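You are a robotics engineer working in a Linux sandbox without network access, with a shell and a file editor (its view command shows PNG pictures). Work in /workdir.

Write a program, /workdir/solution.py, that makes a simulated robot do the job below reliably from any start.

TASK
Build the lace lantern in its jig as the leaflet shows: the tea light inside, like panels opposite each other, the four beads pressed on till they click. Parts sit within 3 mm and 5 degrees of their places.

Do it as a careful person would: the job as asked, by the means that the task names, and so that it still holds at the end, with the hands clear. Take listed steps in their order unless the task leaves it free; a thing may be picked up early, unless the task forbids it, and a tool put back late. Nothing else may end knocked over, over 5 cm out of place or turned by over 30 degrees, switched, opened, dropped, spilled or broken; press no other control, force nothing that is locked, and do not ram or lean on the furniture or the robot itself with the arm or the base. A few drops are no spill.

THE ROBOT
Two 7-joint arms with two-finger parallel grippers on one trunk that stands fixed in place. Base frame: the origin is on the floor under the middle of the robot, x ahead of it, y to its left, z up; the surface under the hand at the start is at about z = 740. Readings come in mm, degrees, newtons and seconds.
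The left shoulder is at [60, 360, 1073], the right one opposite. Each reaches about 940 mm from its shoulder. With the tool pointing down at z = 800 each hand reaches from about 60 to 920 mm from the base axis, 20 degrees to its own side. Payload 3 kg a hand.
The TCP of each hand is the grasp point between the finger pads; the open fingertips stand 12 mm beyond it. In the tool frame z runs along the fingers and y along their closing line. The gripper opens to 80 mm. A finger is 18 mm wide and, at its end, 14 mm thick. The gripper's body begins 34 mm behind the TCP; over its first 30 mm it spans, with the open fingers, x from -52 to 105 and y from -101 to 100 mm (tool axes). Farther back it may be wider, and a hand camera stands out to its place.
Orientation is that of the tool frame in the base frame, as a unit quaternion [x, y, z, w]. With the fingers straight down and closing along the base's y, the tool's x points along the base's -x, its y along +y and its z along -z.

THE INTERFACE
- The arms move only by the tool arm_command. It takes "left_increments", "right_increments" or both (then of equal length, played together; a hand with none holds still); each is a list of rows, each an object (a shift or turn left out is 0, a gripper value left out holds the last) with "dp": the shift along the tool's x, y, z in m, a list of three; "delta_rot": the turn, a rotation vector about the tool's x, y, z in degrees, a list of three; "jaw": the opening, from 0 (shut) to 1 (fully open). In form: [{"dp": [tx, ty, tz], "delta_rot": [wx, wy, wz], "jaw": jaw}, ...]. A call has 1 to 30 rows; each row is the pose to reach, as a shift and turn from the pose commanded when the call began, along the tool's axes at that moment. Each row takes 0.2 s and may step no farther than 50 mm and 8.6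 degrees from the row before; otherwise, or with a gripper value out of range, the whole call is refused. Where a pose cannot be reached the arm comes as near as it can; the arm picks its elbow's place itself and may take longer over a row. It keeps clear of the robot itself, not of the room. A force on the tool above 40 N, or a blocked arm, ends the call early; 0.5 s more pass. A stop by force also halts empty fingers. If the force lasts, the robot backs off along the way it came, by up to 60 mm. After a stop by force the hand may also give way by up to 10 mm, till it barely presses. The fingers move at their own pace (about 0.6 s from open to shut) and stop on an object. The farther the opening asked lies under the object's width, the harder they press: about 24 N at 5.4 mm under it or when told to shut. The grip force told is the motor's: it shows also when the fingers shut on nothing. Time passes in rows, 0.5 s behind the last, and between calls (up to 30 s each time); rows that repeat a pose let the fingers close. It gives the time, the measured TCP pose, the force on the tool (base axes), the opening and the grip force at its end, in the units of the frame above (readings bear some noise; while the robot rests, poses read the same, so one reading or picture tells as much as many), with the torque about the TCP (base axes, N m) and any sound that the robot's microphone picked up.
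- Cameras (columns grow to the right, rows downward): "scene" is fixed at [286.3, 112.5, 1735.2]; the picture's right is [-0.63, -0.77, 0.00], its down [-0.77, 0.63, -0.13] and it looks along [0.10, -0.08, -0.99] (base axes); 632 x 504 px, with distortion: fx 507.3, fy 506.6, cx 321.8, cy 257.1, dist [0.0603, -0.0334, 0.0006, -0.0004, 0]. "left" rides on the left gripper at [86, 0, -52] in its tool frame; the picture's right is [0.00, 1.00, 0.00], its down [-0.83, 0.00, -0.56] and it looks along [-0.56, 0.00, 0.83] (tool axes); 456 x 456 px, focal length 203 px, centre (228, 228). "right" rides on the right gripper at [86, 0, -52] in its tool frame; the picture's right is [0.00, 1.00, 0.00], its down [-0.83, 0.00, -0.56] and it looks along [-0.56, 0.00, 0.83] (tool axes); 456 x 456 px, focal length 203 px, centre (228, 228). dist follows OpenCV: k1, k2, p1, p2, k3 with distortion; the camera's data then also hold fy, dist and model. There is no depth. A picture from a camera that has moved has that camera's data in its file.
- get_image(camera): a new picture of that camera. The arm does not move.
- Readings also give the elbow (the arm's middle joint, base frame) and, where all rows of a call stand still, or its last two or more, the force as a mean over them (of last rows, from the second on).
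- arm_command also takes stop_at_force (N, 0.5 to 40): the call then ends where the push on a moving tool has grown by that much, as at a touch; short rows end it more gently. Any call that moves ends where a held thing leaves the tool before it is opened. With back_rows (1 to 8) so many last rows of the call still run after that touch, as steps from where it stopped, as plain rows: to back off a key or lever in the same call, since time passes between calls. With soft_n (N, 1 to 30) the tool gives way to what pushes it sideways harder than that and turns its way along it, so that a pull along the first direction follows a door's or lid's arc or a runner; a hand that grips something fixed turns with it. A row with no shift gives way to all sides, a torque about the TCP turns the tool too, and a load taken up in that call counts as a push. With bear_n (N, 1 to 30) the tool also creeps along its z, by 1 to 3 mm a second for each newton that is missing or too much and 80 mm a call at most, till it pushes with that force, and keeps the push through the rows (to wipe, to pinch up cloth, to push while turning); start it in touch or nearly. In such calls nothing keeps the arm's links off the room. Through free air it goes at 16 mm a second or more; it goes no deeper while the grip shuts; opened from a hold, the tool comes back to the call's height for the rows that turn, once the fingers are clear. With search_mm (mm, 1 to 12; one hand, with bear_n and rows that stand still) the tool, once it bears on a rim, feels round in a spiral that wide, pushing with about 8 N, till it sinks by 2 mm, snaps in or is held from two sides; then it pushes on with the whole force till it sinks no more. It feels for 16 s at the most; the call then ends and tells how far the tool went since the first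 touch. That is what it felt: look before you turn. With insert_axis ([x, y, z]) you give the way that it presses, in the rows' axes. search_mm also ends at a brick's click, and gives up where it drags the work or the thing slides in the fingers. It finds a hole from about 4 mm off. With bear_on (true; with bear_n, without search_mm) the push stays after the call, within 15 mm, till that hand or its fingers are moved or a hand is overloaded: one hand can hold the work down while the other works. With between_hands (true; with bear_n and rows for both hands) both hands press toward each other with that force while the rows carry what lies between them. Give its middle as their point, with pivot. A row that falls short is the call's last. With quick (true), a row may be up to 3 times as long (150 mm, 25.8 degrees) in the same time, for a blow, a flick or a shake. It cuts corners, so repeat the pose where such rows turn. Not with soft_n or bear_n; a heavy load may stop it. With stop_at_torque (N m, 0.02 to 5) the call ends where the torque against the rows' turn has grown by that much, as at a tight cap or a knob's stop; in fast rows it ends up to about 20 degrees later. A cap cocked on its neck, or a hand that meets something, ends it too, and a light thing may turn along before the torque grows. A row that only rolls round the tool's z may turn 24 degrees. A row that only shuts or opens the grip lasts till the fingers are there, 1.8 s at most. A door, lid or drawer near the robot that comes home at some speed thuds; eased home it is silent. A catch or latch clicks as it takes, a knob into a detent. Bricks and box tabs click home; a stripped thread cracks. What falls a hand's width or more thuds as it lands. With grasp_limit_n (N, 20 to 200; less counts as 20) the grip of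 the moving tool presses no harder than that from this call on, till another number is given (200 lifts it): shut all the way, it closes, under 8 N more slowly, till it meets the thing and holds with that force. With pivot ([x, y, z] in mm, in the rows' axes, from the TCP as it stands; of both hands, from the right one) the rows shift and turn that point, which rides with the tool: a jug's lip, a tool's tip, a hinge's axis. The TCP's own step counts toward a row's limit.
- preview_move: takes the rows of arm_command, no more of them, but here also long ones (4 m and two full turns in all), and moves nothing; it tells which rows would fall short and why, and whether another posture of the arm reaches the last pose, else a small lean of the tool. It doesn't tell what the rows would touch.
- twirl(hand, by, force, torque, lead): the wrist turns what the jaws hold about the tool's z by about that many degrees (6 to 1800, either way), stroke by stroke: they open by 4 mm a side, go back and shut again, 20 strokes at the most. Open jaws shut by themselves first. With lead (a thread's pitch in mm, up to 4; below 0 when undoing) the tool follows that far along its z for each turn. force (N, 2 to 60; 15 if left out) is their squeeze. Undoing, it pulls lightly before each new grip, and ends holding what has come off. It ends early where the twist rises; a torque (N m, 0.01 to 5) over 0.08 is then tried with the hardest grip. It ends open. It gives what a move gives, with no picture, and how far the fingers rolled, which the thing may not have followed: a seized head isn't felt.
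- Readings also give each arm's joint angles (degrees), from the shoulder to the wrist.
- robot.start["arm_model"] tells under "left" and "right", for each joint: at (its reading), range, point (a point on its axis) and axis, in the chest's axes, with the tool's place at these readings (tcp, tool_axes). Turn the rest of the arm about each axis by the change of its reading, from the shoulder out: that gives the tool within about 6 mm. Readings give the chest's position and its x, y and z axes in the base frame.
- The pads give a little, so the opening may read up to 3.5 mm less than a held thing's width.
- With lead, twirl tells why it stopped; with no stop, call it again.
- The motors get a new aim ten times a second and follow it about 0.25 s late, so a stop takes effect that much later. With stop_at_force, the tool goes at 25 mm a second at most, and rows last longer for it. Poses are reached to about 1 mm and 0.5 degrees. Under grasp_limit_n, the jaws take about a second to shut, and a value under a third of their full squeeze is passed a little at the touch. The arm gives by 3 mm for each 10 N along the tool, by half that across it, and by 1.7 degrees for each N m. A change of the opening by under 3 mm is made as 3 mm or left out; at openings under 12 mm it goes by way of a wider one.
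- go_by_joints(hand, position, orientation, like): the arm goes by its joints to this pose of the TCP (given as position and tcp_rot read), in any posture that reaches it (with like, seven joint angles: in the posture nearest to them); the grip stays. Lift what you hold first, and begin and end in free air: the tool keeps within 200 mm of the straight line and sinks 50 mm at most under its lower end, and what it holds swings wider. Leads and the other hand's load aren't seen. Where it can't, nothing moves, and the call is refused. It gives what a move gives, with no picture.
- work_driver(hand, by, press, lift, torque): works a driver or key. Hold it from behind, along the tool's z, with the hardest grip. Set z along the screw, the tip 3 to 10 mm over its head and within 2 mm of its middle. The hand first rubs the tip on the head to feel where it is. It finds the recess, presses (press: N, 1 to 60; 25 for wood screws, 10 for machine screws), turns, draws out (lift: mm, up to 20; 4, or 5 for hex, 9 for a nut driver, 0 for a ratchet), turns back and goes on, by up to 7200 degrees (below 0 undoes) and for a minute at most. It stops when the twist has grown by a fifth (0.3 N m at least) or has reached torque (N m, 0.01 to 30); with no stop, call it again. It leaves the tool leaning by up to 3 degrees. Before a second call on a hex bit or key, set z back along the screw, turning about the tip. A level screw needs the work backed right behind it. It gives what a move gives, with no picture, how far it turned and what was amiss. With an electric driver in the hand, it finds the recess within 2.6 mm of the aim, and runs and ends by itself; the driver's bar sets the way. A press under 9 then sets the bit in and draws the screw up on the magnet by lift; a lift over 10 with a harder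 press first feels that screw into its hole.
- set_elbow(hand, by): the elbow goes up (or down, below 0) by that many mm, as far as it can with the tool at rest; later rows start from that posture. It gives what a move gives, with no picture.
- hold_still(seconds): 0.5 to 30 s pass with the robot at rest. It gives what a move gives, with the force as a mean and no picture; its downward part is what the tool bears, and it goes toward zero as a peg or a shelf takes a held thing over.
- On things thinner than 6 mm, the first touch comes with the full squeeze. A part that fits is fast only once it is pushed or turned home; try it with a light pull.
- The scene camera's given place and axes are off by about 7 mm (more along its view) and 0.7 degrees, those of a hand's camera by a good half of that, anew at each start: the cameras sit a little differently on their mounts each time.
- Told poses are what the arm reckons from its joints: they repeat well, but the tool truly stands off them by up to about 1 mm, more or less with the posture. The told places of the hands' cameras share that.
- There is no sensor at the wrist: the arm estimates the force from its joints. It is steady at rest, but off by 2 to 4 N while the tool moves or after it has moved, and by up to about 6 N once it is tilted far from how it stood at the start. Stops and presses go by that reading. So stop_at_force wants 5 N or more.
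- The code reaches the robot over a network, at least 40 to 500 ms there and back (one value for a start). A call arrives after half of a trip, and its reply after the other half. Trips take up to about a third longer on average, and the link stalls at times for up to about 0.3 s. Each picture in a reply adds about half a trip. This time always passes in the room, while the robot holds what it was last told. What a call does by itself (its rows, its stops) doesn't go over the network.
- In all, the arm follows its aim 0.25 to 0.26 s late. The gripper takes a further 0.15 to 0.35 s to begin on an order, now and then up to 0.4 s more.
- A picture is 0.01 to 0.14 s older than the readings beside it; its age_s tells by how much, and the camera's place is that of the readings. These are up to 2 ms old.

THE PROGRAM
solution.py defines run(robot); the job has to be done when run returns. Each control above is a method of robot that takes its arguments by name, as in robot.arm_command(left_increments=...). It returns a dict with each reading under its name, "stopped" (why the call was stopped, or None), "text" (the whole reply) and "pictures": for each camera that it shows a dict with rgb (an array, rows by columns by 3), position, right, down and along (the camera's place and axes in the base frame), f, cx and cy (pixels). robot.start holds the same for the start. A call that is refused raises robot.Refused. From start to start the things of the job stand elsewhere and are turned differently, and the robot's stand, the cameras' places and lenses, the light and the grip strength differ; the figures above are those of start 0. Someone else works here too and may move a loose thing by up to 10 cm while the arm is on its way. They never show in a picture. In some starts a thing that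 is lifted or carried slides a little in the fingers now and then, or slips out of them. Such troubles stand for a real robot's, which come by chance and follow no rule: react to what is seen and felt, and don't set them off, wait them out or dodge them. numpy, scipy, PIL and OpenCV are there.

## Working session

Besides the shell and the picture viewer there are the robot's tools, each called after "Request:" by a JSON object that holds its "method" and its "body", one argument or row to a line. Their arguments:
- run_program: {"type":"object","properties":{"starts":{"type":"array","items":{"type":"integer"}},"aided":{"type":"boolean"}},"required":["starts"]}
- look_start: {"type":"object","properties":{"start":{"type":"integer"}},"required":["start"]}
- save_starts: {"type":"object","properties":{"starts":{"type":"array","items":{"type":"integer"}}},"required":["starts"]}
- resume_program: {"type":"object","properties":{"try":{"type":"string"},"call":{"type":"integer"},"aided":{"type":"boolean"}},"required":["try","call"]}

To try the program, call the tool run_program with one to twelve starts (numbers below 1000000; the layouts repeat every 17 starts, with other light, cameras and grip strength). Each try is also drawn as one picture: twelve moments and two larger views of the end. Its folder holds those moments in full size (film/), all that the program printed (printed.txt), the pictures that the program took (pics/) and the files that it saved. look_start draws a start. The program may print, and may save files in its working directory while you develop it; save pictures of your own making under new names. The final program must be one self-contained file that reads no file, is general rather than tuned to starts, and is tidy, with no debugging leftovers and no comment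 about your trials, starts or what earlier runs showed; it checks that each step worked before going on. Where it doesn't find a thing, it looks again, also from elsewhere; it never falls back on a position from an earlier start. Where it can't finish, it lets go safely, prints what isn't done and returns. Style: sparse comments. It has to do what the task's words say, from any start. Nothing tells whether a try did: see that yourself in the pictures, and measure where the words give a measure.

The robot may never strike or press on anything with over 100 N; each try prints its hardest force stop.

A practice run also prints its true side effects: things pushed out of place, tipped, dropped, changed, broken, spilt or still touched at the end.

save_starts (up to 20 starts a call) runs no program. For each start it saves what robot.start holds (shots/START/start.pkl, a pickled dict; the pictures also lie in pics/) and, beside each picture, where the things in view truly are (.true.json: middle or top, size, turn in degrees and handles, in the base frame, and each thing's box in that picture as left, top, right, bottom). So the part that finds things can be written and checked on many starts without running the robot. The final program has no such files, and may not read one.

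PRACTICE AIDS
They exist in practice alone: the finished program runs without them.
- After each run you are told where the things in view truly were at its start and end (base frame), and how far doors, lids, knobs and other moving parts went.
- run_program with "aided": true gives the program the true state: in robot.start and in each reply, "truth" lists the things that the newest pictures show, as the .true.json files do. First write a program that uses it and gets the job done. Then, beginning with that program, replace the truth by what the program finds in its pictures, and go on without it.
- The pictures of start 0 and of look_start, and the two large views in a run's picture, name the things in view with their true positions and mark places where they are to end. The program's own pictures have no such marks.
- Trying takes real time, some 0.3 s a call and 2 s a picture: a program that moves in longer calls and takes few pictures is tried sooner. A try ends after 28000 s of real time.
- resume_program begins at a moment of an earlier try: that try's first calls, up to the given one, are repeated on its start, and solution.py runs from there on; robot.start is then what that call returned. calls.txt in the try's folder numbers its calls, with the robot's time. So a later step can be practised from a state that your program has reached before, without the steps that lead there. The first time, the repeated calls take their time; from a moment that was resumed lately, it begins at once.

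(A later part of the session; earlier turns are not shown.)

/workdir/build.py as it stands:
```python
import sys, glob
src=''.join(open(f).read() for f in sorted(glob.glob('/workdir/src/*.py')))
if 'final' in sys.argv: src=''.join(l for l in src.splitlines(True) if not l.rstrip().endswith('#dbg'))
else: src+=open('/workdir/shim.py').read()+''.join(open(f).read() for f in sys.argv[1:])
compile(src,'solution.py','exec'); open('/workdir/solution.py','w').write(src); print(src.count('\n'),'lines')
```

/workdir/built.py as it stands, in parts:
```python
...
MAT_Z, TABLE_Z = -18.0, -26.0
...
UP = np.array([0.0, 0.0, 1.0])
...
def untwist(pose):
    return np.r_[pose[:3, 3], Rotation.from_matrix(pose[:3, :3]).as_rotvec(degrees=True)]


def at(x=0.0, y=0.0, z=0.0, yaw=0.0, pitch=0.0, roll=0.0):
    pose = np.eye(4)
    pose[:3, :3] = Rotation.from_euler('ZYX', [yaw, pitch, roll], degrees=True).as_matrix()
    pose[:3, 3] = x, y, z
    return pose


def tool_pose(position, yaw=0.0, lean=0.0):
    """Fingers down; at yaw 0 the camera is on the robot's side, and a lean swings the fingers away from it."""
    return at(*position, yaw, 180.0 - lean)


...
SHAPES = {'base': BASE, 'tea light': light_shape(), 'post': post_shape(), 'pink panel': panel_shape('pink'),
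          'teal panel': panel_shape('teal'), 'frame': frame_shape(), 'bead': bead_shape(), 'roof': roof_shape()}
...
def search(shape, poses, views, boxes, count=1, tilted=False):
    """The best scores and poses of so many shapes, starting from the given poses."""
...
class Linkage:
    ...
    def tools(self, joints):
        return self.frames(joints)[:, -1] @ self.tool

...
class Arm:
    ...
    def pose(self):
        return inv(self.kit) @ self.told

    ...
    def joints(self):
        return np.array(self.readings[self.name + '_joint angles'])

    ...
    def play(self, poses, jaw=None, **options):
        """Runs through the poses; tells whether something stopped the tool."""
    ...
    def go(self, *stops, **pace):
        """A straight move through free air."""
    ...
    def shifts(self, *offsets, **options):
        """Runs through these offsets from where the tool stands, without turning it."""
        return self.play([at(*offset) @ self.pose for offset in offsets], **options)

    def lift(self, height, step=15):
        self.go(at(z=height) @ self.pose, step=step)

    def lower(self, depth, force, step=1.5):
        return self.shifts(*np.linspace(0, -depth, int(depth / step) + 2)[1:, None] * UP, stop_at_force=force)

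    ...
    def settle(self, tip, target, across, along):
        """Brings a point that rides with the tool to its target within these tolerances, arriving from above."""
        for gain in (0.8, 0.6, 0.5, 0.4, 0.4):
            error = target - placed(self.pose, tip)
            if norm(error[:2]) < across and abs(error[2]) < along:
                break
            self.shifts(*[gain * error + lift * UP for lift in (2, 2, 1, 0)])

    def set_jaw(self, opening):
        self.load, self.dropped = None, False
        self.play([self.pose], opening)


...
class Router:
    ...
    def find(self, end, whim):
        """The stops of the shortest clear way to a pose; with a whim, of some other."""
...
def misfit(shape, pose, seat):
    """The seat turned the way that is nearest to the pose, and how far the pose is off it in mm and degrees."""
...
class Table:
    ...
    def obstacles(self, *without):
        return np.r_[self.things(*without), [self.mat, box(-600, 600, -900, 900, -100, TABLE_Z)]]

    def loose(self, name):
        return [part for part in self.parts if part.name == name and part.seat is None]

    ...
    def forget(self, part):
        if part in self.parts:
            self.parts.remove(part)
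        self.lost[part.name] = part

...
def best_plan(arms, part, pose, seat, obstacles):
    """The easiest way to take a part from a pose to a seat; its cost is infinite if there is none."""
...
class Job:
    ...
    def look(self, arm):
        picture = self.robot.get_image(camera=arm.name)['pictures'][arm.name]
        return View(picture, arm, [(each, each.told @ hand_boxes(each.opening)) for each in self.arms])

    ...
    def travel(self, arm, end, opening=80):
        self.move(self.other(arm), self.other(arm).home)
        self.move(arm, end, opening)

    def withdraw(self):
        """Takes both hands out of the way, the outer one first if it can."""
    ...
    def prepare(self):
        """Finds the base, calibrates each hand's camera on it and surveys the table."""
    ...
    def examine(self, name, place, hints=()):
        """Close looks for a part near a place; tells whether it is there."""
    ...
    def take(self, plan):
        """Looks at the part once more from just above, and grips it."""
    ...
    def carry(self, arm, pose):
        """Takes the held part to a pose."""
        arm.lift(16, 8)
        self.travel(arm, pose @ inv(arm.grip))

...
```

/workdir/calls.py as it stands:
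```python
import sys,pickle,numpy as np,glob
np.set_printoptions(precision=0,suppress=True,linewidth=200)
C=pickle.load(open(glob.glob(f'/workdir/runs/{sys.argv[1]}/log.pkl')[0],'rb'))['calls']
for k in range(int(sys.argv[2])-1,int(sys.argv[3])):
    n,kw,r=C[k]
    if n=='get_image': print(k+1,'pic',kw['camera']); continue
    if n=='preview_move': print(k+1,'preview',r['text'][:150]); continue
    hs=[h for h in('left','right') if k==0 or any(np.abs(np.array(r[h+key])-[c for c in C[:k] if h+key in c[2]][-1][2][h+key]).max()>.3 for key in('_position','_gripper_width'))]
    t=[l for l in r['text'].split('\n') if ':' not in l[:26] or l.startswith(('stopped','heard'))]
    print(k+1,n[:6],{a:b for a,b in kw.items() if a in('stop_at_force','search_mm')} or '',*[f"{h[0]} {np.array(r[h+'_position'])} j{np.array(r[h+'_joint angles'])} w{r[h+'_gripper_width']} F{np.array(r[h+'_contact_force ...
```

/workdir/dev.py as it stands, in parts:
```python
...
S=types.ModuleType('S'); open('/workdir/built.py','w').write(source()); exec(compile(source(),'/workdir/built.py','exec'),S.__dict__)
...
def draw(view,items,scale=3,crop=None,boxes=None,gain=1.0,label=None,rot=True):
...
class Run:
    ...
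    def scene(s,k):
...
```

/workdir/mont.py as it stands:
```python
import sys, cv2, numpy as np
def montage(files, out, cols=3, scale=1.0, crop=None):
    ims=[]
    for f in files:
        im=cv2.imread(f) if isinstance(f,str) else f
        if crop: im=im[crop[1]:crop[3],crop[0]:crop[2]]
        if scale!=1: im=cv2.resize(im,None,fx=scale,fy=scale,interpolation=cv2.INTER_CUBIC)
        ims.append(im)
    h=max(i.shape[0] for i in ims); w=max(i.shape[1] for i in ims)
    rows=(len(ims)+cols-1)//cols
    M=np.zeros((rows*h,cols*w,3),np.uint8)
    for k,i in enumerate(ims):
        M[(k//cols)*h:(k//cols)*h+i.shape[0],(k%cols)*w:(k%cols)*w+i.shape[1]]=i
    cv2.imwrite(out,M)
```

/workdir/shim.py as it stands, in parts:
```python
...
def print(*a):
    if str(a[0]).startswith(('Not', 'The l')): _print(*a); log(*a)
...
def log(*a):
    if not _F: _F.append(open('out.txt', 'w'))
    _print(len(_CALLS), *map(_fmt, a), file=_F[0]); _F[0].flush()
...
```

```bash
cd /workdir && cut -c1-220 runs/021_start18/out.txt | grep -v '  check' | head -150
```

```text
0 == survey 0.00
6 base 0.59 [-47.67 -16.73 0.06 -0.17 0.07 0.29]
21 cal left [504.57 -14.69 766.3 -0. -0. -0.15] [ 2.08 2.07 0.38 -0.07 -0.08 0.51] [0.10, 0.39, 0.31, 0.09, 0.22, 0.31, 0.20, 0.60]
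36 cal right [503.9 -14.93 765.65 0. -0. -0.11] [-3.47 1.08 -4.67 -0.13 -0.07 -0.06] [0.13, 0.20, 0.18, 0.21, 0.07, 0.11, 0.16, 0.23]
36 spot post [0.49, [ -0.03 129.7 -3.98 -0.04 -0.09 89.68]] [0.48, [ 59.99 129.61 -3.96 0.06 -0.04 -0.59]] [0.45, [ 0.37 189.77 -4.01 0.27 -0.23 -2.03]] [0.43, [ 59.55 189.77 -3.97 0.24 -0.16 88.7 ]]
36 spot teal panel [0.50, [ 23.73 -160.36 -17.99 -0.34 -0.07 90.35]] [0.47, [ -81.51 -159.52 -18. 0.66 0.25 89.81]]
36 spot pink panel [0.53, [ 74.54 -159.64 -18.26 0.32 0.2 90.21]] [0.49, [ -29.2 -159.98 -17.83 0.24 0.32 90.12]]
36 spot roof [0.63, [ -41.11 -310.1 -17.79 -0.09 0.17 21.77]]
36 spot frame [0.79, [-110. 229.81 -10.16 0.13 -0.24 0.01]]
36 spot tea light [0.72, [-130.83 40.05 -17.77 0.04 0.05 -0. ]]
36 spot bead [0.76, [-136.72 -62.89 -17.92 -0.02 0.07 0. ]] [0.66, [ 30.08 -223.59 -18. -0.01 -0.02 0. ]] [0.44, [102.83 51.93 -18. 0. -0.03 -0. ]] [0.29, [-198.74 -243.74 -26.04 -0.02 0.02 -0. ]]
36 == tea light 52.90
52 spot bead [0.52, [103.04 52.41 -18.12 0.02 -0.12 -0. ]] [0.52, [103.04 52.4 -18.12 0.02 -0.05 0. ]] [0.49, [103.32 52.33 -18.49 -0.52 -2.22 0.39]]
61 spot bead [0.36, [-198.1 -244.39 -25.98 -0.01 0.05 0. ]] [0.36, [-198.11 -244.38 -26.04 -0.04 0.09 0. ]] [0.34, [-198.55 -244.41 -25.45 0.56 3.09 -0.34]]
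61 plan tea light right 2.46 56 [-130.8 40.02 1.35] grip [ 0. -0. 19.] lean [0.11 0.03]
67 hover 0.72 0.64 [-0.35 0.32 -0.06 -0.24 0. 0. ] nearby [0.65, [-0.34 0.22 -0.06]]
70 grip 36.20 [-0.23 0.03 -0. -0. -0.01 -0.19]
73 INJECT tea light 0.87 [-16.65 7.94 49.75]
76 SETBACK tea light it slipped out of the fingers
80 hunt tea light [-27.31 2.49 -0. ] [-158.94 17.9 -18. ] [-131.15 40.34 1.35]
89 spot tea light [0.40, [-17.51 7.71 0.16 -0.2 -0.29 12.97]] [0.11, [ 2.12 6.11 -5.08 0.09 0.13 0. ]]
89 plan tea light right 2.19 56 [-17.61 7.76 19.16] grip [ 0. -0. 19.] lean [0.35 0.03]
96 hover 0.40 0.36 [-0.54 0.64 -0.04 0.08 0.18 -0. ] nearby [0.24, [ 7.65 -53.61 0. ]]
99 grip 36.20 [-0.04 0.67 0.21 0.18 0.15 0.03]
104 watch 6.09 6.09 [ 70.39 263. 129.37] [ 8. 15. 2. 126. 57. 61. -135.]
107 held 0.25 [-0.15 0.23 -0.19 -0.2 0.03 0. ] 0.25 [-0.17 0.24 -0.19 -0.29 -0.14 0. ]
110 held 0.20 [ 0.43 0.01 -0.18 -0.19 0.12 -0. ] 0.22 [ 0.51 0.05 0.14 -0.28 -1.5 -0. ]
114 height -0.57
118 check tea light 0.34 [ 0.03 -0.06 -0.6 0.12 0.25 -0. ]
118 placed 0.34
118 == post 200.10
124 into the open bead [103.02 52.4 -8.38] 2.85
124 plan bead left 2.85 34 [103.02 52.4 -8.38] grip [ 0. 0. 13.5] lean [0.12 0.03]
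129 hover 0.52 0.56 [-0.04 0.24 0.02 0.01 0.04 0. ] nearby [0.56, [-0.06 0.24 0.02]]
132 grip 15.00 [-0.14 -0.46 -0.12 0.02 -0.12 0.14]
135 INJECT bead 0.59 [-46.63 25.88 85.18]
138 SETBACK post it slipped out of the fingers
142 hunt bead [-59.66 23.44 -0. ] [102.99 52.64 -8.38]
152 spot bead [0.42, [-47.19 25.8 -0.43 -4.67 4.49 0.03]]
152 into the open bead [-46.43 26.59 9.26] 3.60
152 plan bead right 3.60 34 [-46.43 26.59 9.26] grip [ 0. 0. 16.5] lean [6.48 0.03]
158 hover 0.42 0.11 [-0.21 0.27 0.02 0.03 -0.05 0. ] nearby [0.28, [-2.59 12.06 -0.02]]
158 SETBACK post it is no longer where it was
162 hunt bead [-46.43 26.59 9.26]
172 spot bead [0.40, [-46.71 25.68 -0.51 -4.59 4.45 0.03]] [0.38, [-46.72 25.69 -0.99 -4.55 5.55 0.45]]
172 into the open bead [-45.96 26.46 9.18] 3.76
172 plan bead left 3.76 34 [-45.96 26.46 9.18] grip [-0. 0. 19.5] lean [6.39 0.03]
175 hover 0.40 0.11 [-0.1 -0.53 0.04 0. 0. 0. ] nearby [0.29, [ 5.66 2.13 -0. ]]
175 SETBACK post it is no longer where it was
180 hunt bead [-45.96 26.46 9.18]
190 spot bead [0.38, [-46.6 25.62 -0.62 -4.54 4.4 0.03]] [0.36, [-47.26 23.89 -0.93 -13.3 8.57 0.54]]
190 into the open bead [-45.85 26.39 9.07] 3.87
190 plan bead right 3.87 34 [-45.85 26.39 9.07] grip [ 0. -0. 16.5] lean [6.32 0.03]
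196 hover 0.38 0.28 [ 0.06 0.3 -0.01 0.06 0.02 -0. ] nearby [0.28, [4.31 1.28 0.01]]
199 grip 14.60 [ 0.08 -0.37 0.06 0.18 0.22 -0.04]
218 spot bead [0.82, [-150.04 39.51 -18.01 -0.03 0.05 0. ]] [0.81, [-150.01 39.41 -18.17 0.04 0.21 89.78]] [0.79, [-150.21 39.54 -18.03 0.31 1.33 -0.01]]
218 plan post left 1.81 34 [ 60.05 129.66 47.6 ] grip [ 0. 0. 86.] lean [0.31 0.03]
222 hover 0.48 0.59 [-0.01 0.54 -0.02 -0.05 0.27 0.11] nearby [0.45, [ -0.24 -15.22 0.01]]
225 grip 15.70 [-0.13 0.08 -0.02 -0.18 0.35 -0. ]
230 watch 11.76 11.76 [ 234.77 -234.96 155.74] [ 5. 42. 0. 77. 35. 95. -138.]
233 held 0.41 [-0.34 0.38 0.32 0.06 -0.16 0.33] 0.43 [-0.52 0.42 -1.12 0.09 0.05 0.39]
236 held 0.43 [ 0.11 0.19 0.3 0.08 -0.04 0.4 ] 0.43 [ 0.16 0.18 0.28 0.1 -0.07 0.57]
238 height -0.45
242 check post 0.57 [-0.01 0.03 -0.1 -0.15 0.11 -0.2 ]
242 placed 0.57
242 == post 432.60
248 plan post left 1.95 34 [ 59.91 189.93 47.39] grip [ 0. 0. 86.] lean [0.24 0.03]
252 hover 0.47 0.51 [-0.11 0.17 -0.01 0.06 0.32 2.89] nearby [0.38, [ 0.51 15.57 0.01]]
255 grip 15.70 [-0.33 0.38 -0.62 0.08 -0.02 -0.27]
260 watch 11.71 11.71 [ 149.9 -234.99 156.3 ] [ 5. 27. 2. 102. 35. 86. -142.]
263 held 0.44 [-0.42 0.8 -0.15 0.38 -0.07 0.09] 0.44 [-0.51 0.85 -0.11 0.42 -0.03 -0.08]
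266 held 0.44 [ 0.33 0.2 -0.31 -0.05 0.04 -0.2 ] 0.44 [ 0.37 0.2 -0.42 -0.05 0.04 -0.25]
268 height 0.24
272 check post 0.58 [ 0.13 -0. -0.17 0.16 0.23 -0.42]
272 placed 0.58
272 == post 477.50
278 plan post left 1.65 34 [ 0.03 189.54 47.6 ] grip [-0. 0. 86.] lean [0.23 0.03]
282 hover 0.48 0.53 [-0.54 0.48 -0.04 -0.21 0.4 -0.64] nearby [0.38, [-0.44 15.5 -0.02]]
285 grip 15.70 [ 0.31 -0.38 0.35 0.12 -0.07 0.27]
290 watch 10.67 10.68 [ 177.84 -194.35 155.37] [ 9. 30. 1. 98. 45. 77. -131.]
293 held 0.41 [-0.87 1.02 0.23 0.17 -0.22 0.94] 0.39 [-1.77 1.12 2.76 0.28 3.94 0.93]
296 held 0.41 [-0.1 0.08 0.1 0.1 0.26 -0.43] 0.39 [-0.11 0.06 1.76 0.16 1.13 -0.09]
298 height -0.19
302 check post 0.56 [-0. -0.02 -0.13 -0.1 0.17 -0.26]
302 placed 0.56
302 == post 521.40
307 plan post left 1.86 34 [ -0.09 129.66 47.54] grip [ 0. 0. 86.] lean [0.13 0.03]
311 hover 0.49 0.53 [ 0.17 0.54 -0.04 -0.14 0.28 -0.19] nearby [0.43, [ -0.28 -15.48 -0.03]]
314 grip 15.70 [-0.28 -0.29 0.5 0.16 -0.23 0.27]
317 INJECT post 0.22 [ -8.53 110.51 54.9 ]
320 SETBACK post it slipped out of the fingers
323 hunt post [-13.06 156.46 -18. ] [ 0.09 130.2 47.5 ]
331 spot post [0.38, [ -7.8 96.73 4.22 -68.81 69.12 66.33]] [0.04, [-45.44 45.11 0.04 -0.46 -0.6 18.85]] [0.01, [ -3.06 128.62 -3.99 -0.63 0.34 87.42]]
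331 plan post left 10.73 34 [ -5.96 148.2 4. ] grip [-7.66 -0. 86.43] lean [40.27 50. ]
334 hover 0.38 0.25 [-0.44 0.79 -0.04 0. 0.03 0.25] nearby [0.16, [ 4.14 29.24 -0.02]]
337 grip 15.70 [-0.02 1.87 0.83 -0.11 -0.04 -0.05]
339 REFUSED left it found no way there; nothing moved [ 16. 16. 0. 140. 76. 40. 35.] [ 31. 7. 0. 140. 89. 41. -135.]
340 REFUSED left it found no way there; nothing moved [ 16. 13. 0. 141. 74. 40. 38.] [ 31. 4. 0. 141. 86. 41. -132.]
341 REFUSED left it found no way there; nothing moved [ 16. 10. -0. 142. 71. 41. 42.] [ 31. 7. 0. 140. 89. 41. -135.]
341 REFUSED left it found no way there; nothing moved [ 16. 10. -0. 142. 71. 41. 42.] [ 31. 7. 0. 140. 89. 41. -135.]
341 SETBACK post the arm does not get there
344 STOPPED left stopped in row 29 (left hand): the force on the tool passed its limit at 40 N (the readings are from after the [ -5.35 183.67 11.71]
357 spot post [0.41, [ -8.33 96.54 4.73 -68.66 68.94 66.16]] [0.39, [ -7.82 96.57 4.21 -69.62 67.02 64.65]]
357 plan post left 11.13 34 [ -6.35 148. 4.67] grip [-8.66 0. 85. ] lean [30.13 60. ]
360 hover 0.41 0.40 [ 0.55 1.54 -0.1 0.13 0.18 -0. ] nearby [0.39, [ 0.63 1.64 -0.25]]
363 grip 15.40 [-0.09 0.05 0.38 -0.13 -0.08 0.16]
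366 INJECT post 0.45 [ 44.13 77.97 175.5 ]
367 HEARD [heard: thud]
369 SETBACK post it slipped out of the fingers
372 hunt post [-36.74 37.63 -0. ] [-42.75 131.98 -18. ] [-27.3 107.71 -18. ] [ -5.79 149.55 4.67]
381 spot post [0.38, [ 10.53 90.71 7.9 96.19 45.64 -95.82]] [0.10, [-11.96 95.47 4.94 -68.91 69. 66.09]] [0.05, [-34.81 39.73 0.03 0.29 0.15 -7.6 ]]
381 into the open post [-21.32 50.24 8.15] None
381 SETBACK post the hand cannot get at it
392 spot post [0.41, [ 10.41 90.67 8.05 96.31 45.71 -95.74]] [0.38, [ 10.36 90.74 8.23 96.34 45.87 -95.74]] [0.09, [ 1.65 83.29 -4. 0.35 0.02 -0.66]]
392 into the open post [-21.44 50.2 8.19] None
392 SETBACK post the hand cannot get at it
403 spot post [0.41, [ 10.5 90.73 8.06 96.34 45.76 -95.72]] [0.38, [ 10.5 90.71 7.94 96.27 45.99 -95.93]] [0.10, [ 1.76 83.83 -4.01 0.46 -0.27 10.42]]
403 into the open post [-21.34 50.25 8.16] None
403 SETBACK post the hand cannot get at it
414 spot post [0.41, [ 10.51 90.82 8.12 96.41 45.82 -95.66]] [0.38, [ 10.46 90.84 8.11 96.44 46.24 -95.82]] [0.09, [ 1.54 84.11 -4.07 0.25 -0.47 7.81]]
414 into the open post [-21.32 50.33 8.14] None
414 SETBACK post the hand cannot get at it
425 spot post [0.41, [ 10.57 90.78 8.08 96.44 45.84 -95.74]] [0.38, [ 10.55 90.81 8.04 96.42 46.23 -95.92]] [0.10, [ 1.27 83.52 -4.06 0.26 -0.11 9.89]]
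425 into the open post [-21.3 50.33 8.1 ] None
425 SETBACK post the hand cannot get at it
436 spot post [0.41, [ 10.62 90.71 7.95 96.41 45.9 -95.71]] [0.39, [ 10.69 90.62 7.52 96.34 45.9 -95.86]]
436 into the open post [-21.22 50.23 7.97] None
436 SETBACK post the hand cannot get at it
447 spot post [0.40, [ 10.47 90.79 7.95 96.42 45.88 -95.72]] [0.37, [ 10.49 90.76 7.89 96.36 45.75 -95.76]]
447 into the open post [-21.37 50.32 7.97] None
447 SETBACK post the hand cannot get at it
458 spot post [0.41, [ 10.56 90.87 7.99 96.4 45.92 -95.71]] [0.38, [ 10.47 90.94 8.18 96.42 46.32 -95.81]] [0.07, [-8.74 70.95 -4.01 0.17 -0.21 11.43]]
458 into the open post [-21.26 50.38 8.01] None
458 SETBACK post the hand cannot get at it
469 spot post [0.41, [ 10.52 90.77 7.93 96.4 45.96 -95.71]] [0.38, [ 10.51 90.77 7.81 96.4 46.37 -95.91]]
469 into the open post [-21.3 50.27 7.94] None
469 SETBACK post the hand cannot get at it
480 spot post [0.40, [ 10.41 90.55 7.87 96.42 45.95 -95.72]] [0.37, [ 10.44 90.54 7.62 96.4 46.33 -95.99]] [0.10, [ 1.31 83.38 -4.01 0.38 0.01 11.53]]
480 into the open post [-21.43 50.07 7.87] None
480 SETBACK post the hand cannot get at it
491 spot post [0.41, [ 10.64 90.73 7.92 96.43 45.92 -95.69]] [0.38, [ 10.63 90.71 7.96 96.4 45.73 -95.66]]
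491 into the open post [-21.19 50.24 7.92] None
491 SETBACK post the hand cannot get at it
502 spot post [0.40, [ 10.58 90.73 7.97 96.44 45.96 -95.73]] [0.37, [ 10.56 90.65 7.9 96.28 45.68 -95.82]]
502 into the open post [-21.26 50.25 7.95] None
502 SETBACK post the hand cannot get at it
513 spot post [0.41, [ 10.4 90.72 7.85 96.41 45.93 -95.8 ]] [0.39, [ 10.45 90.73 7.61 96.36 46.03 -95.9 ]]
513 into the open post [-21.46 50.26 7.88] None
513 SETBACK post the hand cannot get at it
513 == clearing the hands 932.40
```

View /workdir/runs/021_start18/film.png

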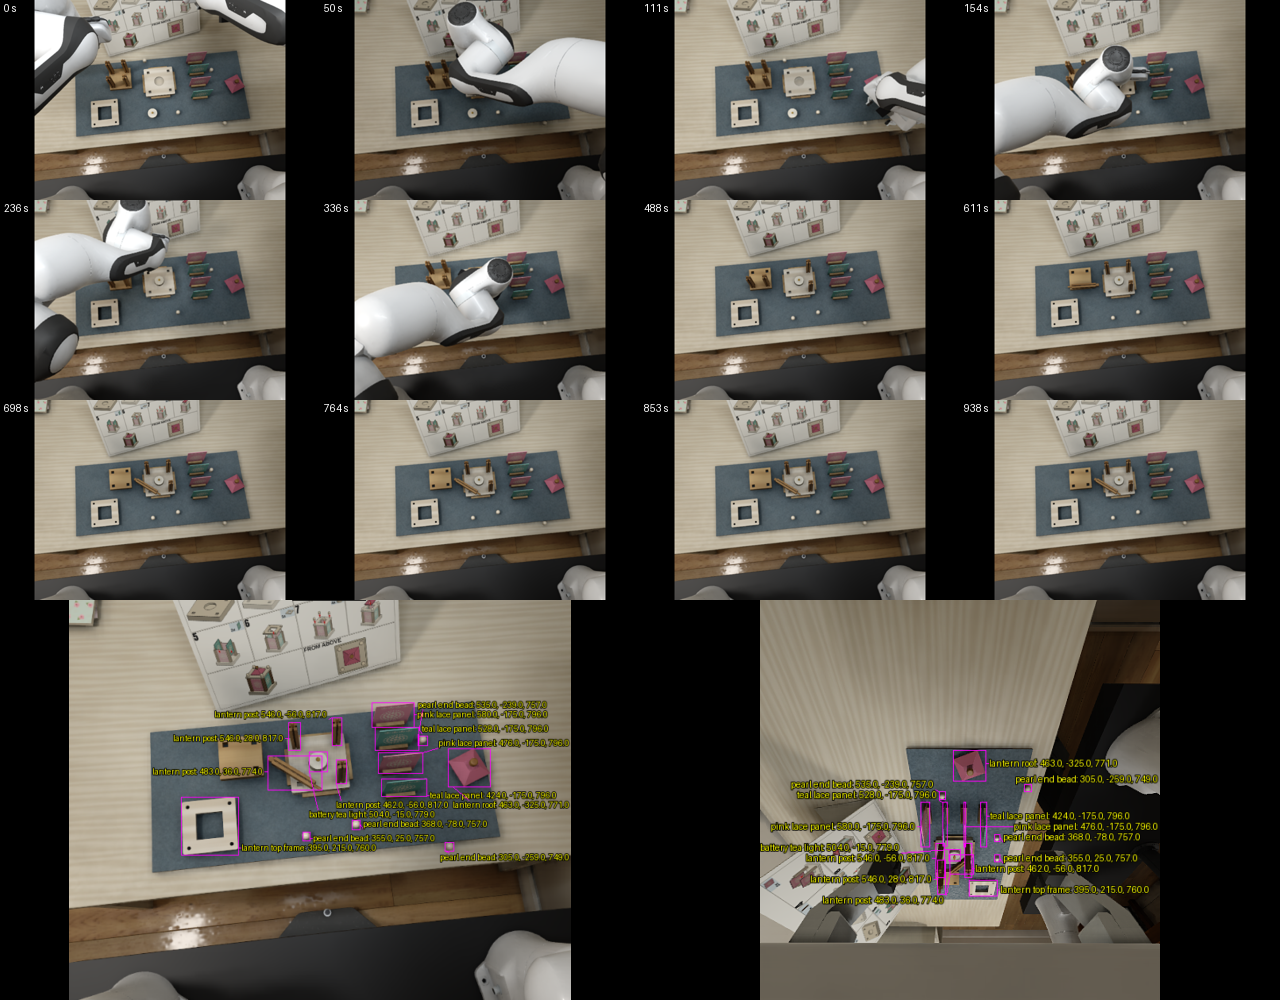

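```bash
cd /workdir && python3 calls.py 021_start18 336 346 260; grep -h -B3 'slipped' runs/01[6-9]_*/out.txt | cut -c1-150 | head -60
```

```text
336 arm_co {'stop_at_force': 8} l [499. 169. 777.] j[ 15.  26.   1. 136.  83.  38.  27.] w34.2 F[0. 1. 5.] left joints allow a turn about the tool's z of: [230.0, -90.0]
337 arm_co  l [498. 169. 777.] j[ 15.  26.   1. 136.  83.  38.  27.] w15.7 F[-2.  2.  4.] left joints allow a turn about the tool's z of: [230.0, -90.0]
338 arm_co  l [499. 169. 793.] j[ 15.  23.   1. 137.  81.  39.  29.] w15.5 F[-2.  1.  1.] left joints allow a turn about the tool's z of: [240.0, -90.0]
339 arm_co  l [498. 169. 833.] j[ 16.  16.   0. 140.  76.  40.  35.] w15.5 F[0. 1. 0.] left joints allow a turn about the tool's z of: [240.0, -80.0]
340 arm_co  l [499. 169. 854.] j[ 16.  13.   0. 141.  74.  40.  38.] w15.5 F[-1.  1.  2.] left joints allow a turn about the tool's z of: [250.0, -80.0]
341 arm_co  l [499. 169. 873.] j[ 16.  10.  -0. 142.  71.  41.  42.] w15.5 F[-0.  1.  3.] left joints allow a turn about the tool's z of: [250.0, -70.0]
342 arm_co  l [499. 169. 889.] j[ 16.   8.  -0. 142.  69.  42.  44.] w15.5 F[-0.  1.  0.] left joints allow a turn about the tool's z of: [250.0, -70.0]
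343 go_by_  l [500. 169. 817.] j[ 15.  19.   1. 138.  78.  39.  33.] w15.5 F[0. 1. 3.] 
344 arm_co {'stop_at_force': 6} l [500. 169. 778.] j[ 14.  26.   2. 136.  82.  38.  27.] w15.5 F[1. 2. 2.] left joints allow a turn about the tool's z of: [230.0, -90.0] stopped in row 29 (left hand): the force on the tool passed its limit at 40 N (the readings are from after the stop); the commanded pose is now the measured one
345 arm_co  l [500. 169. 778.] j[ 14.  26.   2. 136.  82.  38.  27.] w27.5 F[1. 2. 2.] left joints allow a turn about the tool's z of: [230.0, -90.0]
346 arm_co  l [500. 169. 822.] j[ 15.  18.   1. 139.  77.  39.  34.] w27.5 F[-1.  2.  0.] left joints allow a turn about the tool's z of: [240.0, -80.0]
2056 hover 0.82 0.25 [-0.7 -0.46 -0.02 -0. 0.03 2.94] nearby [0.25, [-19.55 5.38 0.05]]
2059 grip 14.80 [ 0.45 0.13 -0.12 -0.22 -0. -0.02]
2062 STOPPED right stopped (right hand): the held thing left the tool; the commanded pose is now the measured one [-156.04 1.52 52.58]
2062 SETBACK bead it slipped out of the fingers
--
345 hover 0.78 0.69 [ 0.71 -0.14 -0.19 -0.02 0.13 0.03] nearby [0.69, [ 0.71 -0.15 -0.19]]
348 grip 26.20 [ 0.56 -0.28 -0.27 -0.05 -0.07 -0.02]
350 STOPPED left stopped in row 4 (left hand): the held thing left the tool; the commanded pose is now the measured one [-68.8 229.2 94.52]
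350 SETBACK frame it slipped out of the fingers
--
381 grip 14.80 [ 0.32 -0.28 0.47 -0.12 0.05 0.02]
385 HEARD [heard: thud]
385 STOPPED right stopped in row 4 (right hand): the held thing left the tool; the commanded pose is now the measured one [-146.4 93.47 83.6 ]
385 SETBACK making room it slipped out of the fingers
--
440 grip 14.80 [ 0.42 0.25 0.15 0.06 0.26 -0.16]
442 HEARD [heard: thud]
442 STOPPED right stopped in row 8 (right hand): the held thing left the tool; the commanded pose is now the measured one [ 64.25 -237.38 171.11]
442 SETBACK bead it slipped out of the fingers
--
138 hover 0.48 0.64 [-0.94 0.65 -0.03 -0.23 -0.04 1.21] nearby [0.40, [17.35 1.28 -0.02]]
141 grip 15.80 [-0.14 0.2 -0.73 -0.19 0.13 -0.05]
144 STOPPED left stopped (left hand): the held thing left the tool; the commanded pose is now the measured one [ 55.96 104.33 158.9 ]
144 SETBACK post it slipped out of the fingers
```

```bash
cd /workdir && cat > t30.py <<'E'
from dev import *
R=Run('019_start1') if glob.glob('runs/019_start1') else None
ims=[]
for e in R.kept:
    if e['tag']=='measure' and 'panel' in e['name']:
        _,job,views,part=R.scene(e)
        for v in views: 
            if len(ims)<8: ims.append(draw(v,[(S.SHAPES[e['name']],e['pose'])],3,420,None,1.2,e['name']))
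montage(ims,'v/a.png',4)
E
ls runs | tail -30 | tr '\n' ' '; python3 t30.py
```

```text
011_start3 011_start4 011_start5 011_start6 011_start7 011_start8 011_start9 012_start0 013_start0 014_start0 015_start0 016_start0 018_start0 019_start1 019_start10 019_start15 019_start2 019_start3 019_start4 019_start5 019_start6 019_start7 019_start8 020_start18 020_start21 020_start22 020_start24 020_start27 020_start32 021_start18 
```

View /workdir/v/a.png

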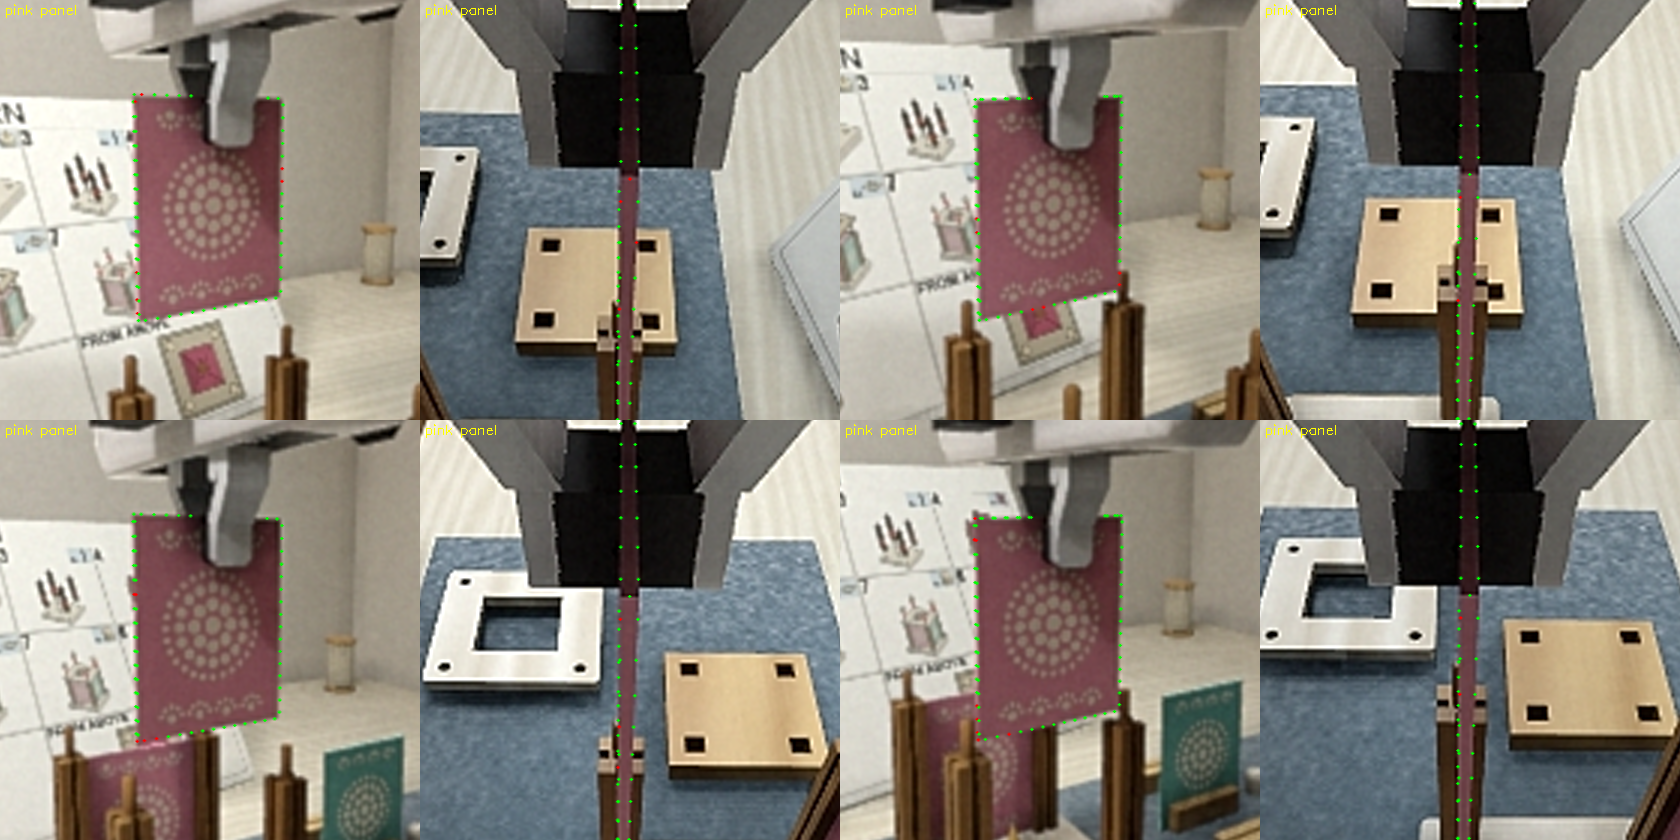

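```bash
cd /workdir && cat > x_exp.py <<'E'

def _exp(robot):
    job = Job(robot); job.prepare(); job.withdraw(); table = job.table
    arm = job.arms[1]
    part = sorted(table.loose('teal panel'), key=lambda p: p.pose[0, 3])[0]
    plan = best_plan([arm], part, part.pose, at(0, -42), table.obstacles(part))
    job.take(plan)
    goal = at(-130, -240, MAT_Z + 3, 90) 
    job.carry(arm, at(z=30) @ misfit(part.shape, part.pose, goal)[0])
    g = misfit(part.shape, part.pose, goal)[0]
    arm.go(at(*g[:3, 3], 0, -14) @ at(*-g[:3, 3]) @ g @ inv(arm.grip))
    arm.set_jaw(60); arm.lift(80)
    table.forget(part)
    log('found', job.examine('teal panel', np.array([-175., -240, -17])))
    part = table.parts[-1]; log(part.name, untwist(part.pose))
    for lean, tipz in ((0, 0.3), (40, 0.3)):
        ax = part.pose[:3, 2]; yaw = np.degrees(np.arctan2(ax[1], ax[0])); yaw = (yaw + 90) % 180 - 90
        way = at(yaw=yaw)[:3, 0]
        c = part.middle - way * (40 if lean else 0); c[2] = MAT_Z + tipz
        grasp = tool_pose(c, yaw, lean) @ at(9 * (lean > 0), 0, -12)
        job.travel(arm, at(z=40) @ grasp, 80)
        v = job.look(arm)
        arm.go(at(z=6) @ grasp, step=6); arm.settle(np.zeros(3), grasp[:3, 3] + 6 * UP, 0.4, 1)
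        arm.lower(9, 5, 1); log('down', untwist(inv(grasp) @ arm.pose), job.readings['right_contact_force'])
        v = job.look(arm)
        arm.play([arm.pose], 70); log('shut', arm.opening, job.readings['right_grasp_force'], job.readings['text'])
        arm.play([arm.pose] * 3); log('shut', arm.opening, job.readings['right_grasp_force'])
        v = job.look(arm)
        arm.shifts(*[UP * k for k in range(4, 80, 6)]); log('up', arm.opening, job.readings['right_grasp_force'], job.readings['stopped'])
        v = job.look(arm); job.robot.get_image(camera='left')
        if lean:
            arm.go(at(z=100) @ arm.pose); arm.go(tool_pose(arm.pose[:3, 3], yaw, lean - 90)); job.look(arm); log('turned', arm.opening)
        else:
            arm.shifts(*[-UP * k for k in range(4, 76, 6)]); arm.set_jaw(80); arm.lift(60)
    arm = job.arms[0]
    q0 = np.array([0, -10, 0, 120, 0, 70, 0.])
    def goto(q):
        T = arm.linkage.tools(q[None])[0]
        try: arm.readings.update(robot.go_by_joints(hand='left', position=list(T[:3, 3]), orientation=list(Rotation.from_matrix(T[:3, :3]).as_quat()), like=list(q))); return True
        except robot.Refused as e: return False
    q0[0] = 30
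    for j7 in range(-200, 111, 20):
        q = q0.copy(); q[6] = j7; goto(q); out = []
        for j6 in range(55, -21, -6):
            q[5] = j6
            if not goto(q) or np.abs(arm.joints - q).max() > 3: break
        log('probe', j7, j6, arm.joints.round())
        q[5] = 70; goto(q)
_run = _exp
E
python3 build.py x_exp.py
```

```text
1836 lines
```

Request:
{"method": "run_program", "body": {
  "starts": [0]
}}

```text
start 0: the program ran to its end; ended at 91 s after 51 calls; force stops 0; side effects: none; picture: runs/022_start0/film.png
truly, at the start (base frame, mm): lantern post middle [564.0, 115.0, 813.0], turned -90.0 degrees; lantern post middle [564.0, 175.0, 813.0], turned -90.0 degrees; lantern post middle [504.0, 115.0, 813.0], turned -90.0 degrees; lantern post middle [504.0, 175.0, 813.0], turned -90.0 degrees; pink lace panel middle [579.0, -175.0, 796.0], turned -90.0 degrees; pink lace panel middle [475.0, -175.0, 796.0], turned -90.0 degrees; teal lace panel middle [527.0, -175.0, 796.0], turned -90.0 degrees; teal lace panel middle [423.0, -175.0, 796.0], turned -90.0 degrees; battery tea light middle [388.0, -24.0, 767.0], turned 102.0 degrees; lantern top frame middle [394.0, 215.0, 760.0], turned -90.0 degrees; lantern roof middle [548.0, -306.0, 771.0], turned 118.0 degrees; pearl end bead middle [623.0, 61.0, 749.0], turned 47.0 degrees; pearl end bead middle [455.0, 134.0, 757.0], turned -22.0 degrees; pearl end bead middle [342.0, 110.0, 757.0], turned -60.0 degrees; pearl end bead middle [337.0, -244.0, 757.0], turned 175.0 degrees; lantern leaflet middle [781.0, -99.0, 873.0], turned -93.0 degrees
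truly, at the end (base frame, mm): lantern post middle [564.0, 115.0, 813.0], turned -90.0 degrees; lantern post middle [564.0, 175.0, 813.0], turned -90.0 degrees; lantern post middle [504.0, 115.0, 813.0], turned -90.0 degrees; lantern post middle [504.0, 175.0, 813.0], turned -90.0 degrees; pink lace panel middle [579.0, -175.0, 796.0], turned -90.0 degrees; pink lace panel middle [475.0, -175.0, 796.0], turned -90.0 degrees; teal lace panel middle [527.0, -175.0, 796.0], turned -90.0 degrees; teal lace panel middle [320.0, -257.0, 761.0], turned -93.0 degrees; battery tea light middle [388.0, -24.0, 767.0], turned 102.0 degrees; lantern top frame middle [394.0, 215.0, 760.0], turned -90.0 degrees; lantern roof middle [548.0, -306.0, 771.0], turned 118.0 degrees; pearl end bead middle [623.0, 61.0, 749.0], turned 47.0 degrees; pearl end bead middle [455.0, 134.0, 757.0], turned -22.0 degrees; pearl end bead middle [342.0, 110.0, 757.0], turned -60.0 degrees; pearl end bead middle [337.0, -244.0, 757.0], turned 175.0 degrees; lantern project board middle [464.0, -15.0, 753.0], turned -90.0 degrees
m.lift(80)
                     ~~~~~~~~^^^^
  File "solution.py", line 903, in lift
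    self.go(at(z=height) @ self.pose, step=step)
    ~~~~~~~^^^^^^^^^^^^^^^^^^^^^^^^^^^^^^^^^^^^^
  File "solution.py", line 883, in go
    raise Refusal('the arm fell short')
<run_path>.Refusal: the arm fell short
```

```bash
cd /workdir && python3 - <<'E'
s=open('x_exp.py').read()
s=s.replace("goal = at(-130, -240, MAT_Z + 3, 90) ","goal = at(-143, -75, MAT_Z + 3, 0) ")
s=s.replace("at(*g[:3, 3], 0, -14)","at(*g[:3, 3], 0, 0, 14)").replace("arm.set_jaw(60); arm.lift(80)","arm.set_jaw(60); arm.shifts(*[UP * k for k in range(10, 80, 10)])")
s=s.replace("[-175., -240, -17]","[-143., -125, -17]")
open('x_exp.py','w').write(s)
E
python3 build.py x_exp.py; grep SHORT runs/022_start0/out.txt
```

```text
1836 lines
51 SHORT right [ 46. -18. -41. 174. -67. 14. -21.] , approached as far as the arm can: row 1 (row 1: the arm would meet the robot's body; short by 8.0 mm and 0.0 degrees) right joints allow a turn about the tool's z of: [
```

Request:
{"method": "run_program", "body": {
  "starts": [0]
}}

```text
start 0: the program ran to its end; ended at 111 s after 64 calls; force stops 1, the hardest at 50 N; side effects: lantern board is still touched; picture: runs/023_start0/film.png
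truly, at the start (base frame, mm): lantern post middle [564.0, 115.0, 813.0], turned -90.0 degrees; lantern post middle [564.0, 175.0, 813.0], turned -90.0 degrees; lantern post middle [504.0, 115.0, 813.0], turned -90.0 degrees; lantern post middle [504.0, 175.0, 813.0], turned -90.0 degrees; pink lace panel middle [579.0, -175.0, 796.0], turned -90.0 degrees; pink lace panel middle [475.0, -175.0, 796.0], turned -90.0 degrees; teal lace panel middle [527.0, -175.0, 796.0], turned -90.0 degrees; teal lace panel middle [423.0, -175.0, 796.0], turned -90.0 degrees; battery tea light middle [388.0, -24.0, 767.0], turned 102.0 degrees; lantern top frame middle [394.0, 215.0, 760.0], turned -90.0 degrees; lantern roof middle [548.0, -306.0, 771.0], turned 118.0 degrees; pearl end bead middle [623.0, 61.0, 749.0], turned 47.0 degrees; pearl end bead middle [455.0, 134.0, 757.0], turned -22.0 degrees; pearl end bead middle [342.0, 110.0, 757.0], turned -60.0 degrees; pearl end bead middle [337.0, -244.0, 757.0], turned 175.0 degrees; lantern leaflet middle [781.0, -99.0, 873.0], turned -93.0 degrees
truly, at the end (base frame, mm): lantern post middle [564.0, 115.0, 813.0], turned -90.0 degrees; lantern post middle [564.0, 175.0, 813.0], turned -90.0 degrees; lantern post middle [504.0, 115.0, 813.0], turned -90.0 degrees; lantern post middle [504.0, 175.0, 813.0], turned -90.0 degrees; pink lace panel middle [579.0, -175.0, 796.0], turned -90.0 degrees; pink lace panel middle [475.0, -175.0, 796.0], turned -90.0 degrees; teal lace panel middle [527.0, -175.0, 796.0], turned -90.0 degrees; teal lace panel middle [361.0, -141.0, 749.0], turned 180.0 degrees; battery tea light middle [388.0, -24.0, 767.0], turned 102.0 degrees; lantern top frame middle [394.0, 215.0, 760.0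], turned -90.0 degrees; lantern roof middle [548.0, -306.0, 771.0], turned 118.0 degrees; pearl end bead middle [623.0, 61.0, 749.0], turned 47.0 degrees; pearl end bead middle [455.0, 134.0, 757.0], turned -22.0 degrees; pearl end bead middle [342.0, 110.0, 757.0], turned -60.0 degrees; pearl end bead middle [337.0, -244.0, 757.0], turned 175.0 degrees; lantern project board middle [464.0, -15.0, 753.0], turned -90.0 degrees
lution.py", line 1810, in _exp
    arm.go(at(z=6) @ grasp, step=6); arm.settle(np.zeros(3), grasp[:3, 3] + 6 * UP, 0.4, 1)
    ~~~~~~^^^^^^^^^^^^^^^^^^^^^^^^^
  File "solution.py", line 878, in go
    raise Setback('the arm was stopped on its way')
<run_path>.Setback: the arm was stopped on its way
```

```bash
cd /workdir && tail -12 runs/023_start0/out.txt | cut -c1-250; python3 - <<'E'
import glob,re,collections
cnt=collections.Counter()
for f in sorted(glob.glob('runs/01[3-9]_*/out.txt')+glob.glob('runs/021_*/out.txt')):
    name=None
    for l in open(f):
        m=re.search(r' plan (\S+( panel| light)?)',l)
        if m: name=m.group(1); pl=l
        if ' grip ' in l and 'plan' not in l: cnt[name]+=1
        if ' held ' in l:
            v=[float(x) for x in re.findall(r'-?\d+\.\d*',l)]
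            if len(v)>=14:
                old,new=v[0],v[7]; s=v[8:14] if new>1.05*old+.02 else v[1:7]
                if max(map(abs,s[:3]))>2.5 or abs(s[4])>3: print(f[5:-8],name,l.strip()[:150])
        if 'left the tool' in l and '021' not in f: print(f[5:-8],name,'DROP',l.split()[0],l[-24:-1], pl[pl.find('['):pl.find('lean')])
print(cnt)
E
```

```text
36 spot frame [0.78, [-109.91 229.94 -10.16 0.18 -0.19 -0.03]]
36 spot tea light [0.74, [-115.72 -8.91 -17.77 0.03 -0.01 -0. ]]
36 spot bead [0.73, [-161.71 125.09 -17.99 -0.02 0.03 0. ]] [0.72, [-166.68 -228.52 -17.97 0.01 0.01 -0. ]] [0.72, [-48.81 148.93 -18.01 0. 0.01 0. ]] [0.19, [118.2 75.64 -26.01 0.02 -0.04 0. ]]
37 plan teal panel right 2.35 21 [ -81.23 -159.5 29.7 ] grip [ 0. 0. 86.] lean [0.41 0.03]
40 hover 0.47 0.62 [ 0.25 -1.36 0.01 0.01 -0.21 0.31] nearby [0.56, [-0.03 -8.52 0.01]]
43 grip 1.80 [-0.02 0.21 -0.28 0.01 0.05 0.16]
59 spot teal panel [0.76, [-143.6 -174.23 -15.89 0.72 127.2 127.27]] [0.17, [-179.42 -115.43 -17.93 -1.16 -0.95 90.16]]
59 found True
59 teal panel [-143.6 -174.23 -15.89 0.72 127.2 127.27]
64 STOPPED right stopped in row 3 (right hand): the force on the tool passed its limit at 50 N (the readings are from after the [-141.83 -126.83 10.44]
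64 cpu 25.26 309.26
014_start0 tea light 55 held 0.11 [-0.59 -0.01 0.26 -0.26 0.26 0. ] 0.14 [ 0.08 0.09 -1.07 -0.27 4.87 0.01]
014_start0 tea light 472 held -0.08 [ 0.1 0.76 0.95 -0.02 0.06 -0. ] 0.15 [-4.87 0.39 7.37 -0.09 11.57 -0. ]
019_start1 bead 405 held 0.12 [ 0.2 0.27 0.72 -0. 0.01 0. ] 0.16 [-0.33 0.33 0.65 -0. 11.87 -0. ]
019_start10 post 164 held 0.28 [ 0.16 -0.66 -0.03 -0.13 -0.04 -0.58] 0.40 [-0.26 -0.88 16.53 -0.43 0.92 -0.5 ]
019_start10 pink panel 216 held 0.34 [-0.58 -0.51 1.33 -0.81 -0.14 0.18] 0.39 [-0.71 -0.66 4.92 -0.93 -0.11 0.34]
019_start15 bead DROP 2062 ne [-156.04 1.52 52.58] [-146.91 100.2 -9.89] grip [-7.99 0. 13.91] 
019_start15 bead 2097 held 0.11 [-0.56 0.51 -0.17 -0.08 -0.02 -0. ] 0.14 [-0.48 0.53 0. -0.1 -4.22 -0. ]
019_start15 bead 2100 held 0.16 [-0.01 0.67 -0.01 -0.06 -0.01 -0. ] 0.20 [-0.45 0.72 -0.64 -0.06 5.8 0. ]
019_start15 bead 2145 held 0.14 [-0.32 0.04 -0.15 0. -0.03 -0. ] 0.17 [ 0.13 0.12 -0.01 -0.01 -5.91 0. ]
019_start2 frame DROP 350 one [-68.8 229.2 94.52] [-109.72 229.49 -6.04] grip [40.5 0. 6. ] 
019_start2 bead 408 held 0.08 [-0.15 0.59 0.03 -0.02 0. -0. ] 0.12 [ 3.11 0.73 -0.59 -0.01 -15.3 -0. ]
019_start2 bead 473 held 0.04 [-0.43 0.22 -0.28 -0.03 -0.04 0. ] 0.12 [ 2.17 0.52 -0.8 -0.04 -15.26 -0. ]
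019_start3 teal panel 285 held 0.36 [ 1.32 -0.64 0.34 -0.21 0.12 -0.37] 0.51 [ 1.47 -0.57 8.7 -0.23 -0.05 -0.43]
019_start5 pink panel 248 held 0.27 [ 0.56 0.47 0.43 0.17 -0.24 0.38] 0.39 [ 3.2 0.7 9.76 0.2 -3.08 0.01]
019_start5 bead DROP 385 ne [-146.4 93.47 83.6 ] [-10.79 -84.93 -8.24] grip [ 1.85 -6.89 17.45] 
019_start5 bead DROP 442 [ 64.25 -237.38 171.11] [ 65.08 -236.68 -8.3 ] grip [ 0. 0. 13.5] 
019_start6 bead 1176 held 0.07 [ 0.11 0.24 0.69 -0.01 0.01 0. ] 0.11 [-0.52 0.23 0.86 -0.01 7.33 0. ]
019_start6 bead 1263 held 0.07 [ 0.87 0.34 0.33 -0.07 0.12 -0. ] 0.24 [ 7.85 0.21 1.98 -0.04 15.63 0.01]
019_start6 bead 1266 held 0.03 [ 0.03 -0.58 -0.17 0.08 0.01 -0. ] 0.14 [ -0.41 -0.84 -2.26 0.15 -12.66 0. ]
019_start6 bead 1271 held 0.14 [-0.05 -0.03 0.33 0.06 -0.02 0. ] 0.22 [-4.36 0.16 -0.13 0.01 1.27 -0. ]
019_start6 bead 1274 held 0.15 [-0.1 0.2 0.1 -0.05 -0.06 0. ] 0.19 [ 2.15 0.2 -0.5 -0.05 -7.75 -0. ]
019_start7 post DROP 144  [ 55.96 104.33 158.9 ] [ 59.79 129.62 47.8 ] grip [ 0. 0. 86.] 
019_start7 post 391 held 0.26 [-0.58 0.24 0.42 0.63 0.07 0.86] 0.35 [-2.15 0.17 8.07 0.74 0.14 1.03]
019_start7 post 666 held 0.33 [-1.22 0.55 0.54 -0.04 -0.3 -0.24] 0.40 [-0.49 0.68 11.15 -0.03 0.74 -0.56]
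019_start7 post 670 held 0.37 [ 0.39 0.23 -0.38 -0.19 -0.33 0.63] 0.43 [-0.15 0.15 -6.31 -0.15 -0.87 0.9 ]
019_start7 post 678 held 0.35 [-0.29 -0.24 -0.2 0.25 0.05 -0.53] 0.40 [ -1.88 -0.22 -10.07 0.29 -0.1 -0.64]
019_start8 teal panel 254 held 0.33 [ 1.91 0.13 0.45 -0.21 0.22 0.15] 0.50 [ 2.51 0.35 7.93 -0.14 -0.33 0.05]
019_start8 bead 490 held 0.03 [-0.4 -0.32 0.01 0.05 -0.05 -0. ] 0.06 [ 3.42 -0.16 -2.08 0.05 -12.19 0.01]
Counter({'bead': 144, 'post': 64, 'pink panel': 22, 'teal panel': 18, 'tea light': 17, 'frame': 9, 'roof': 8})
```

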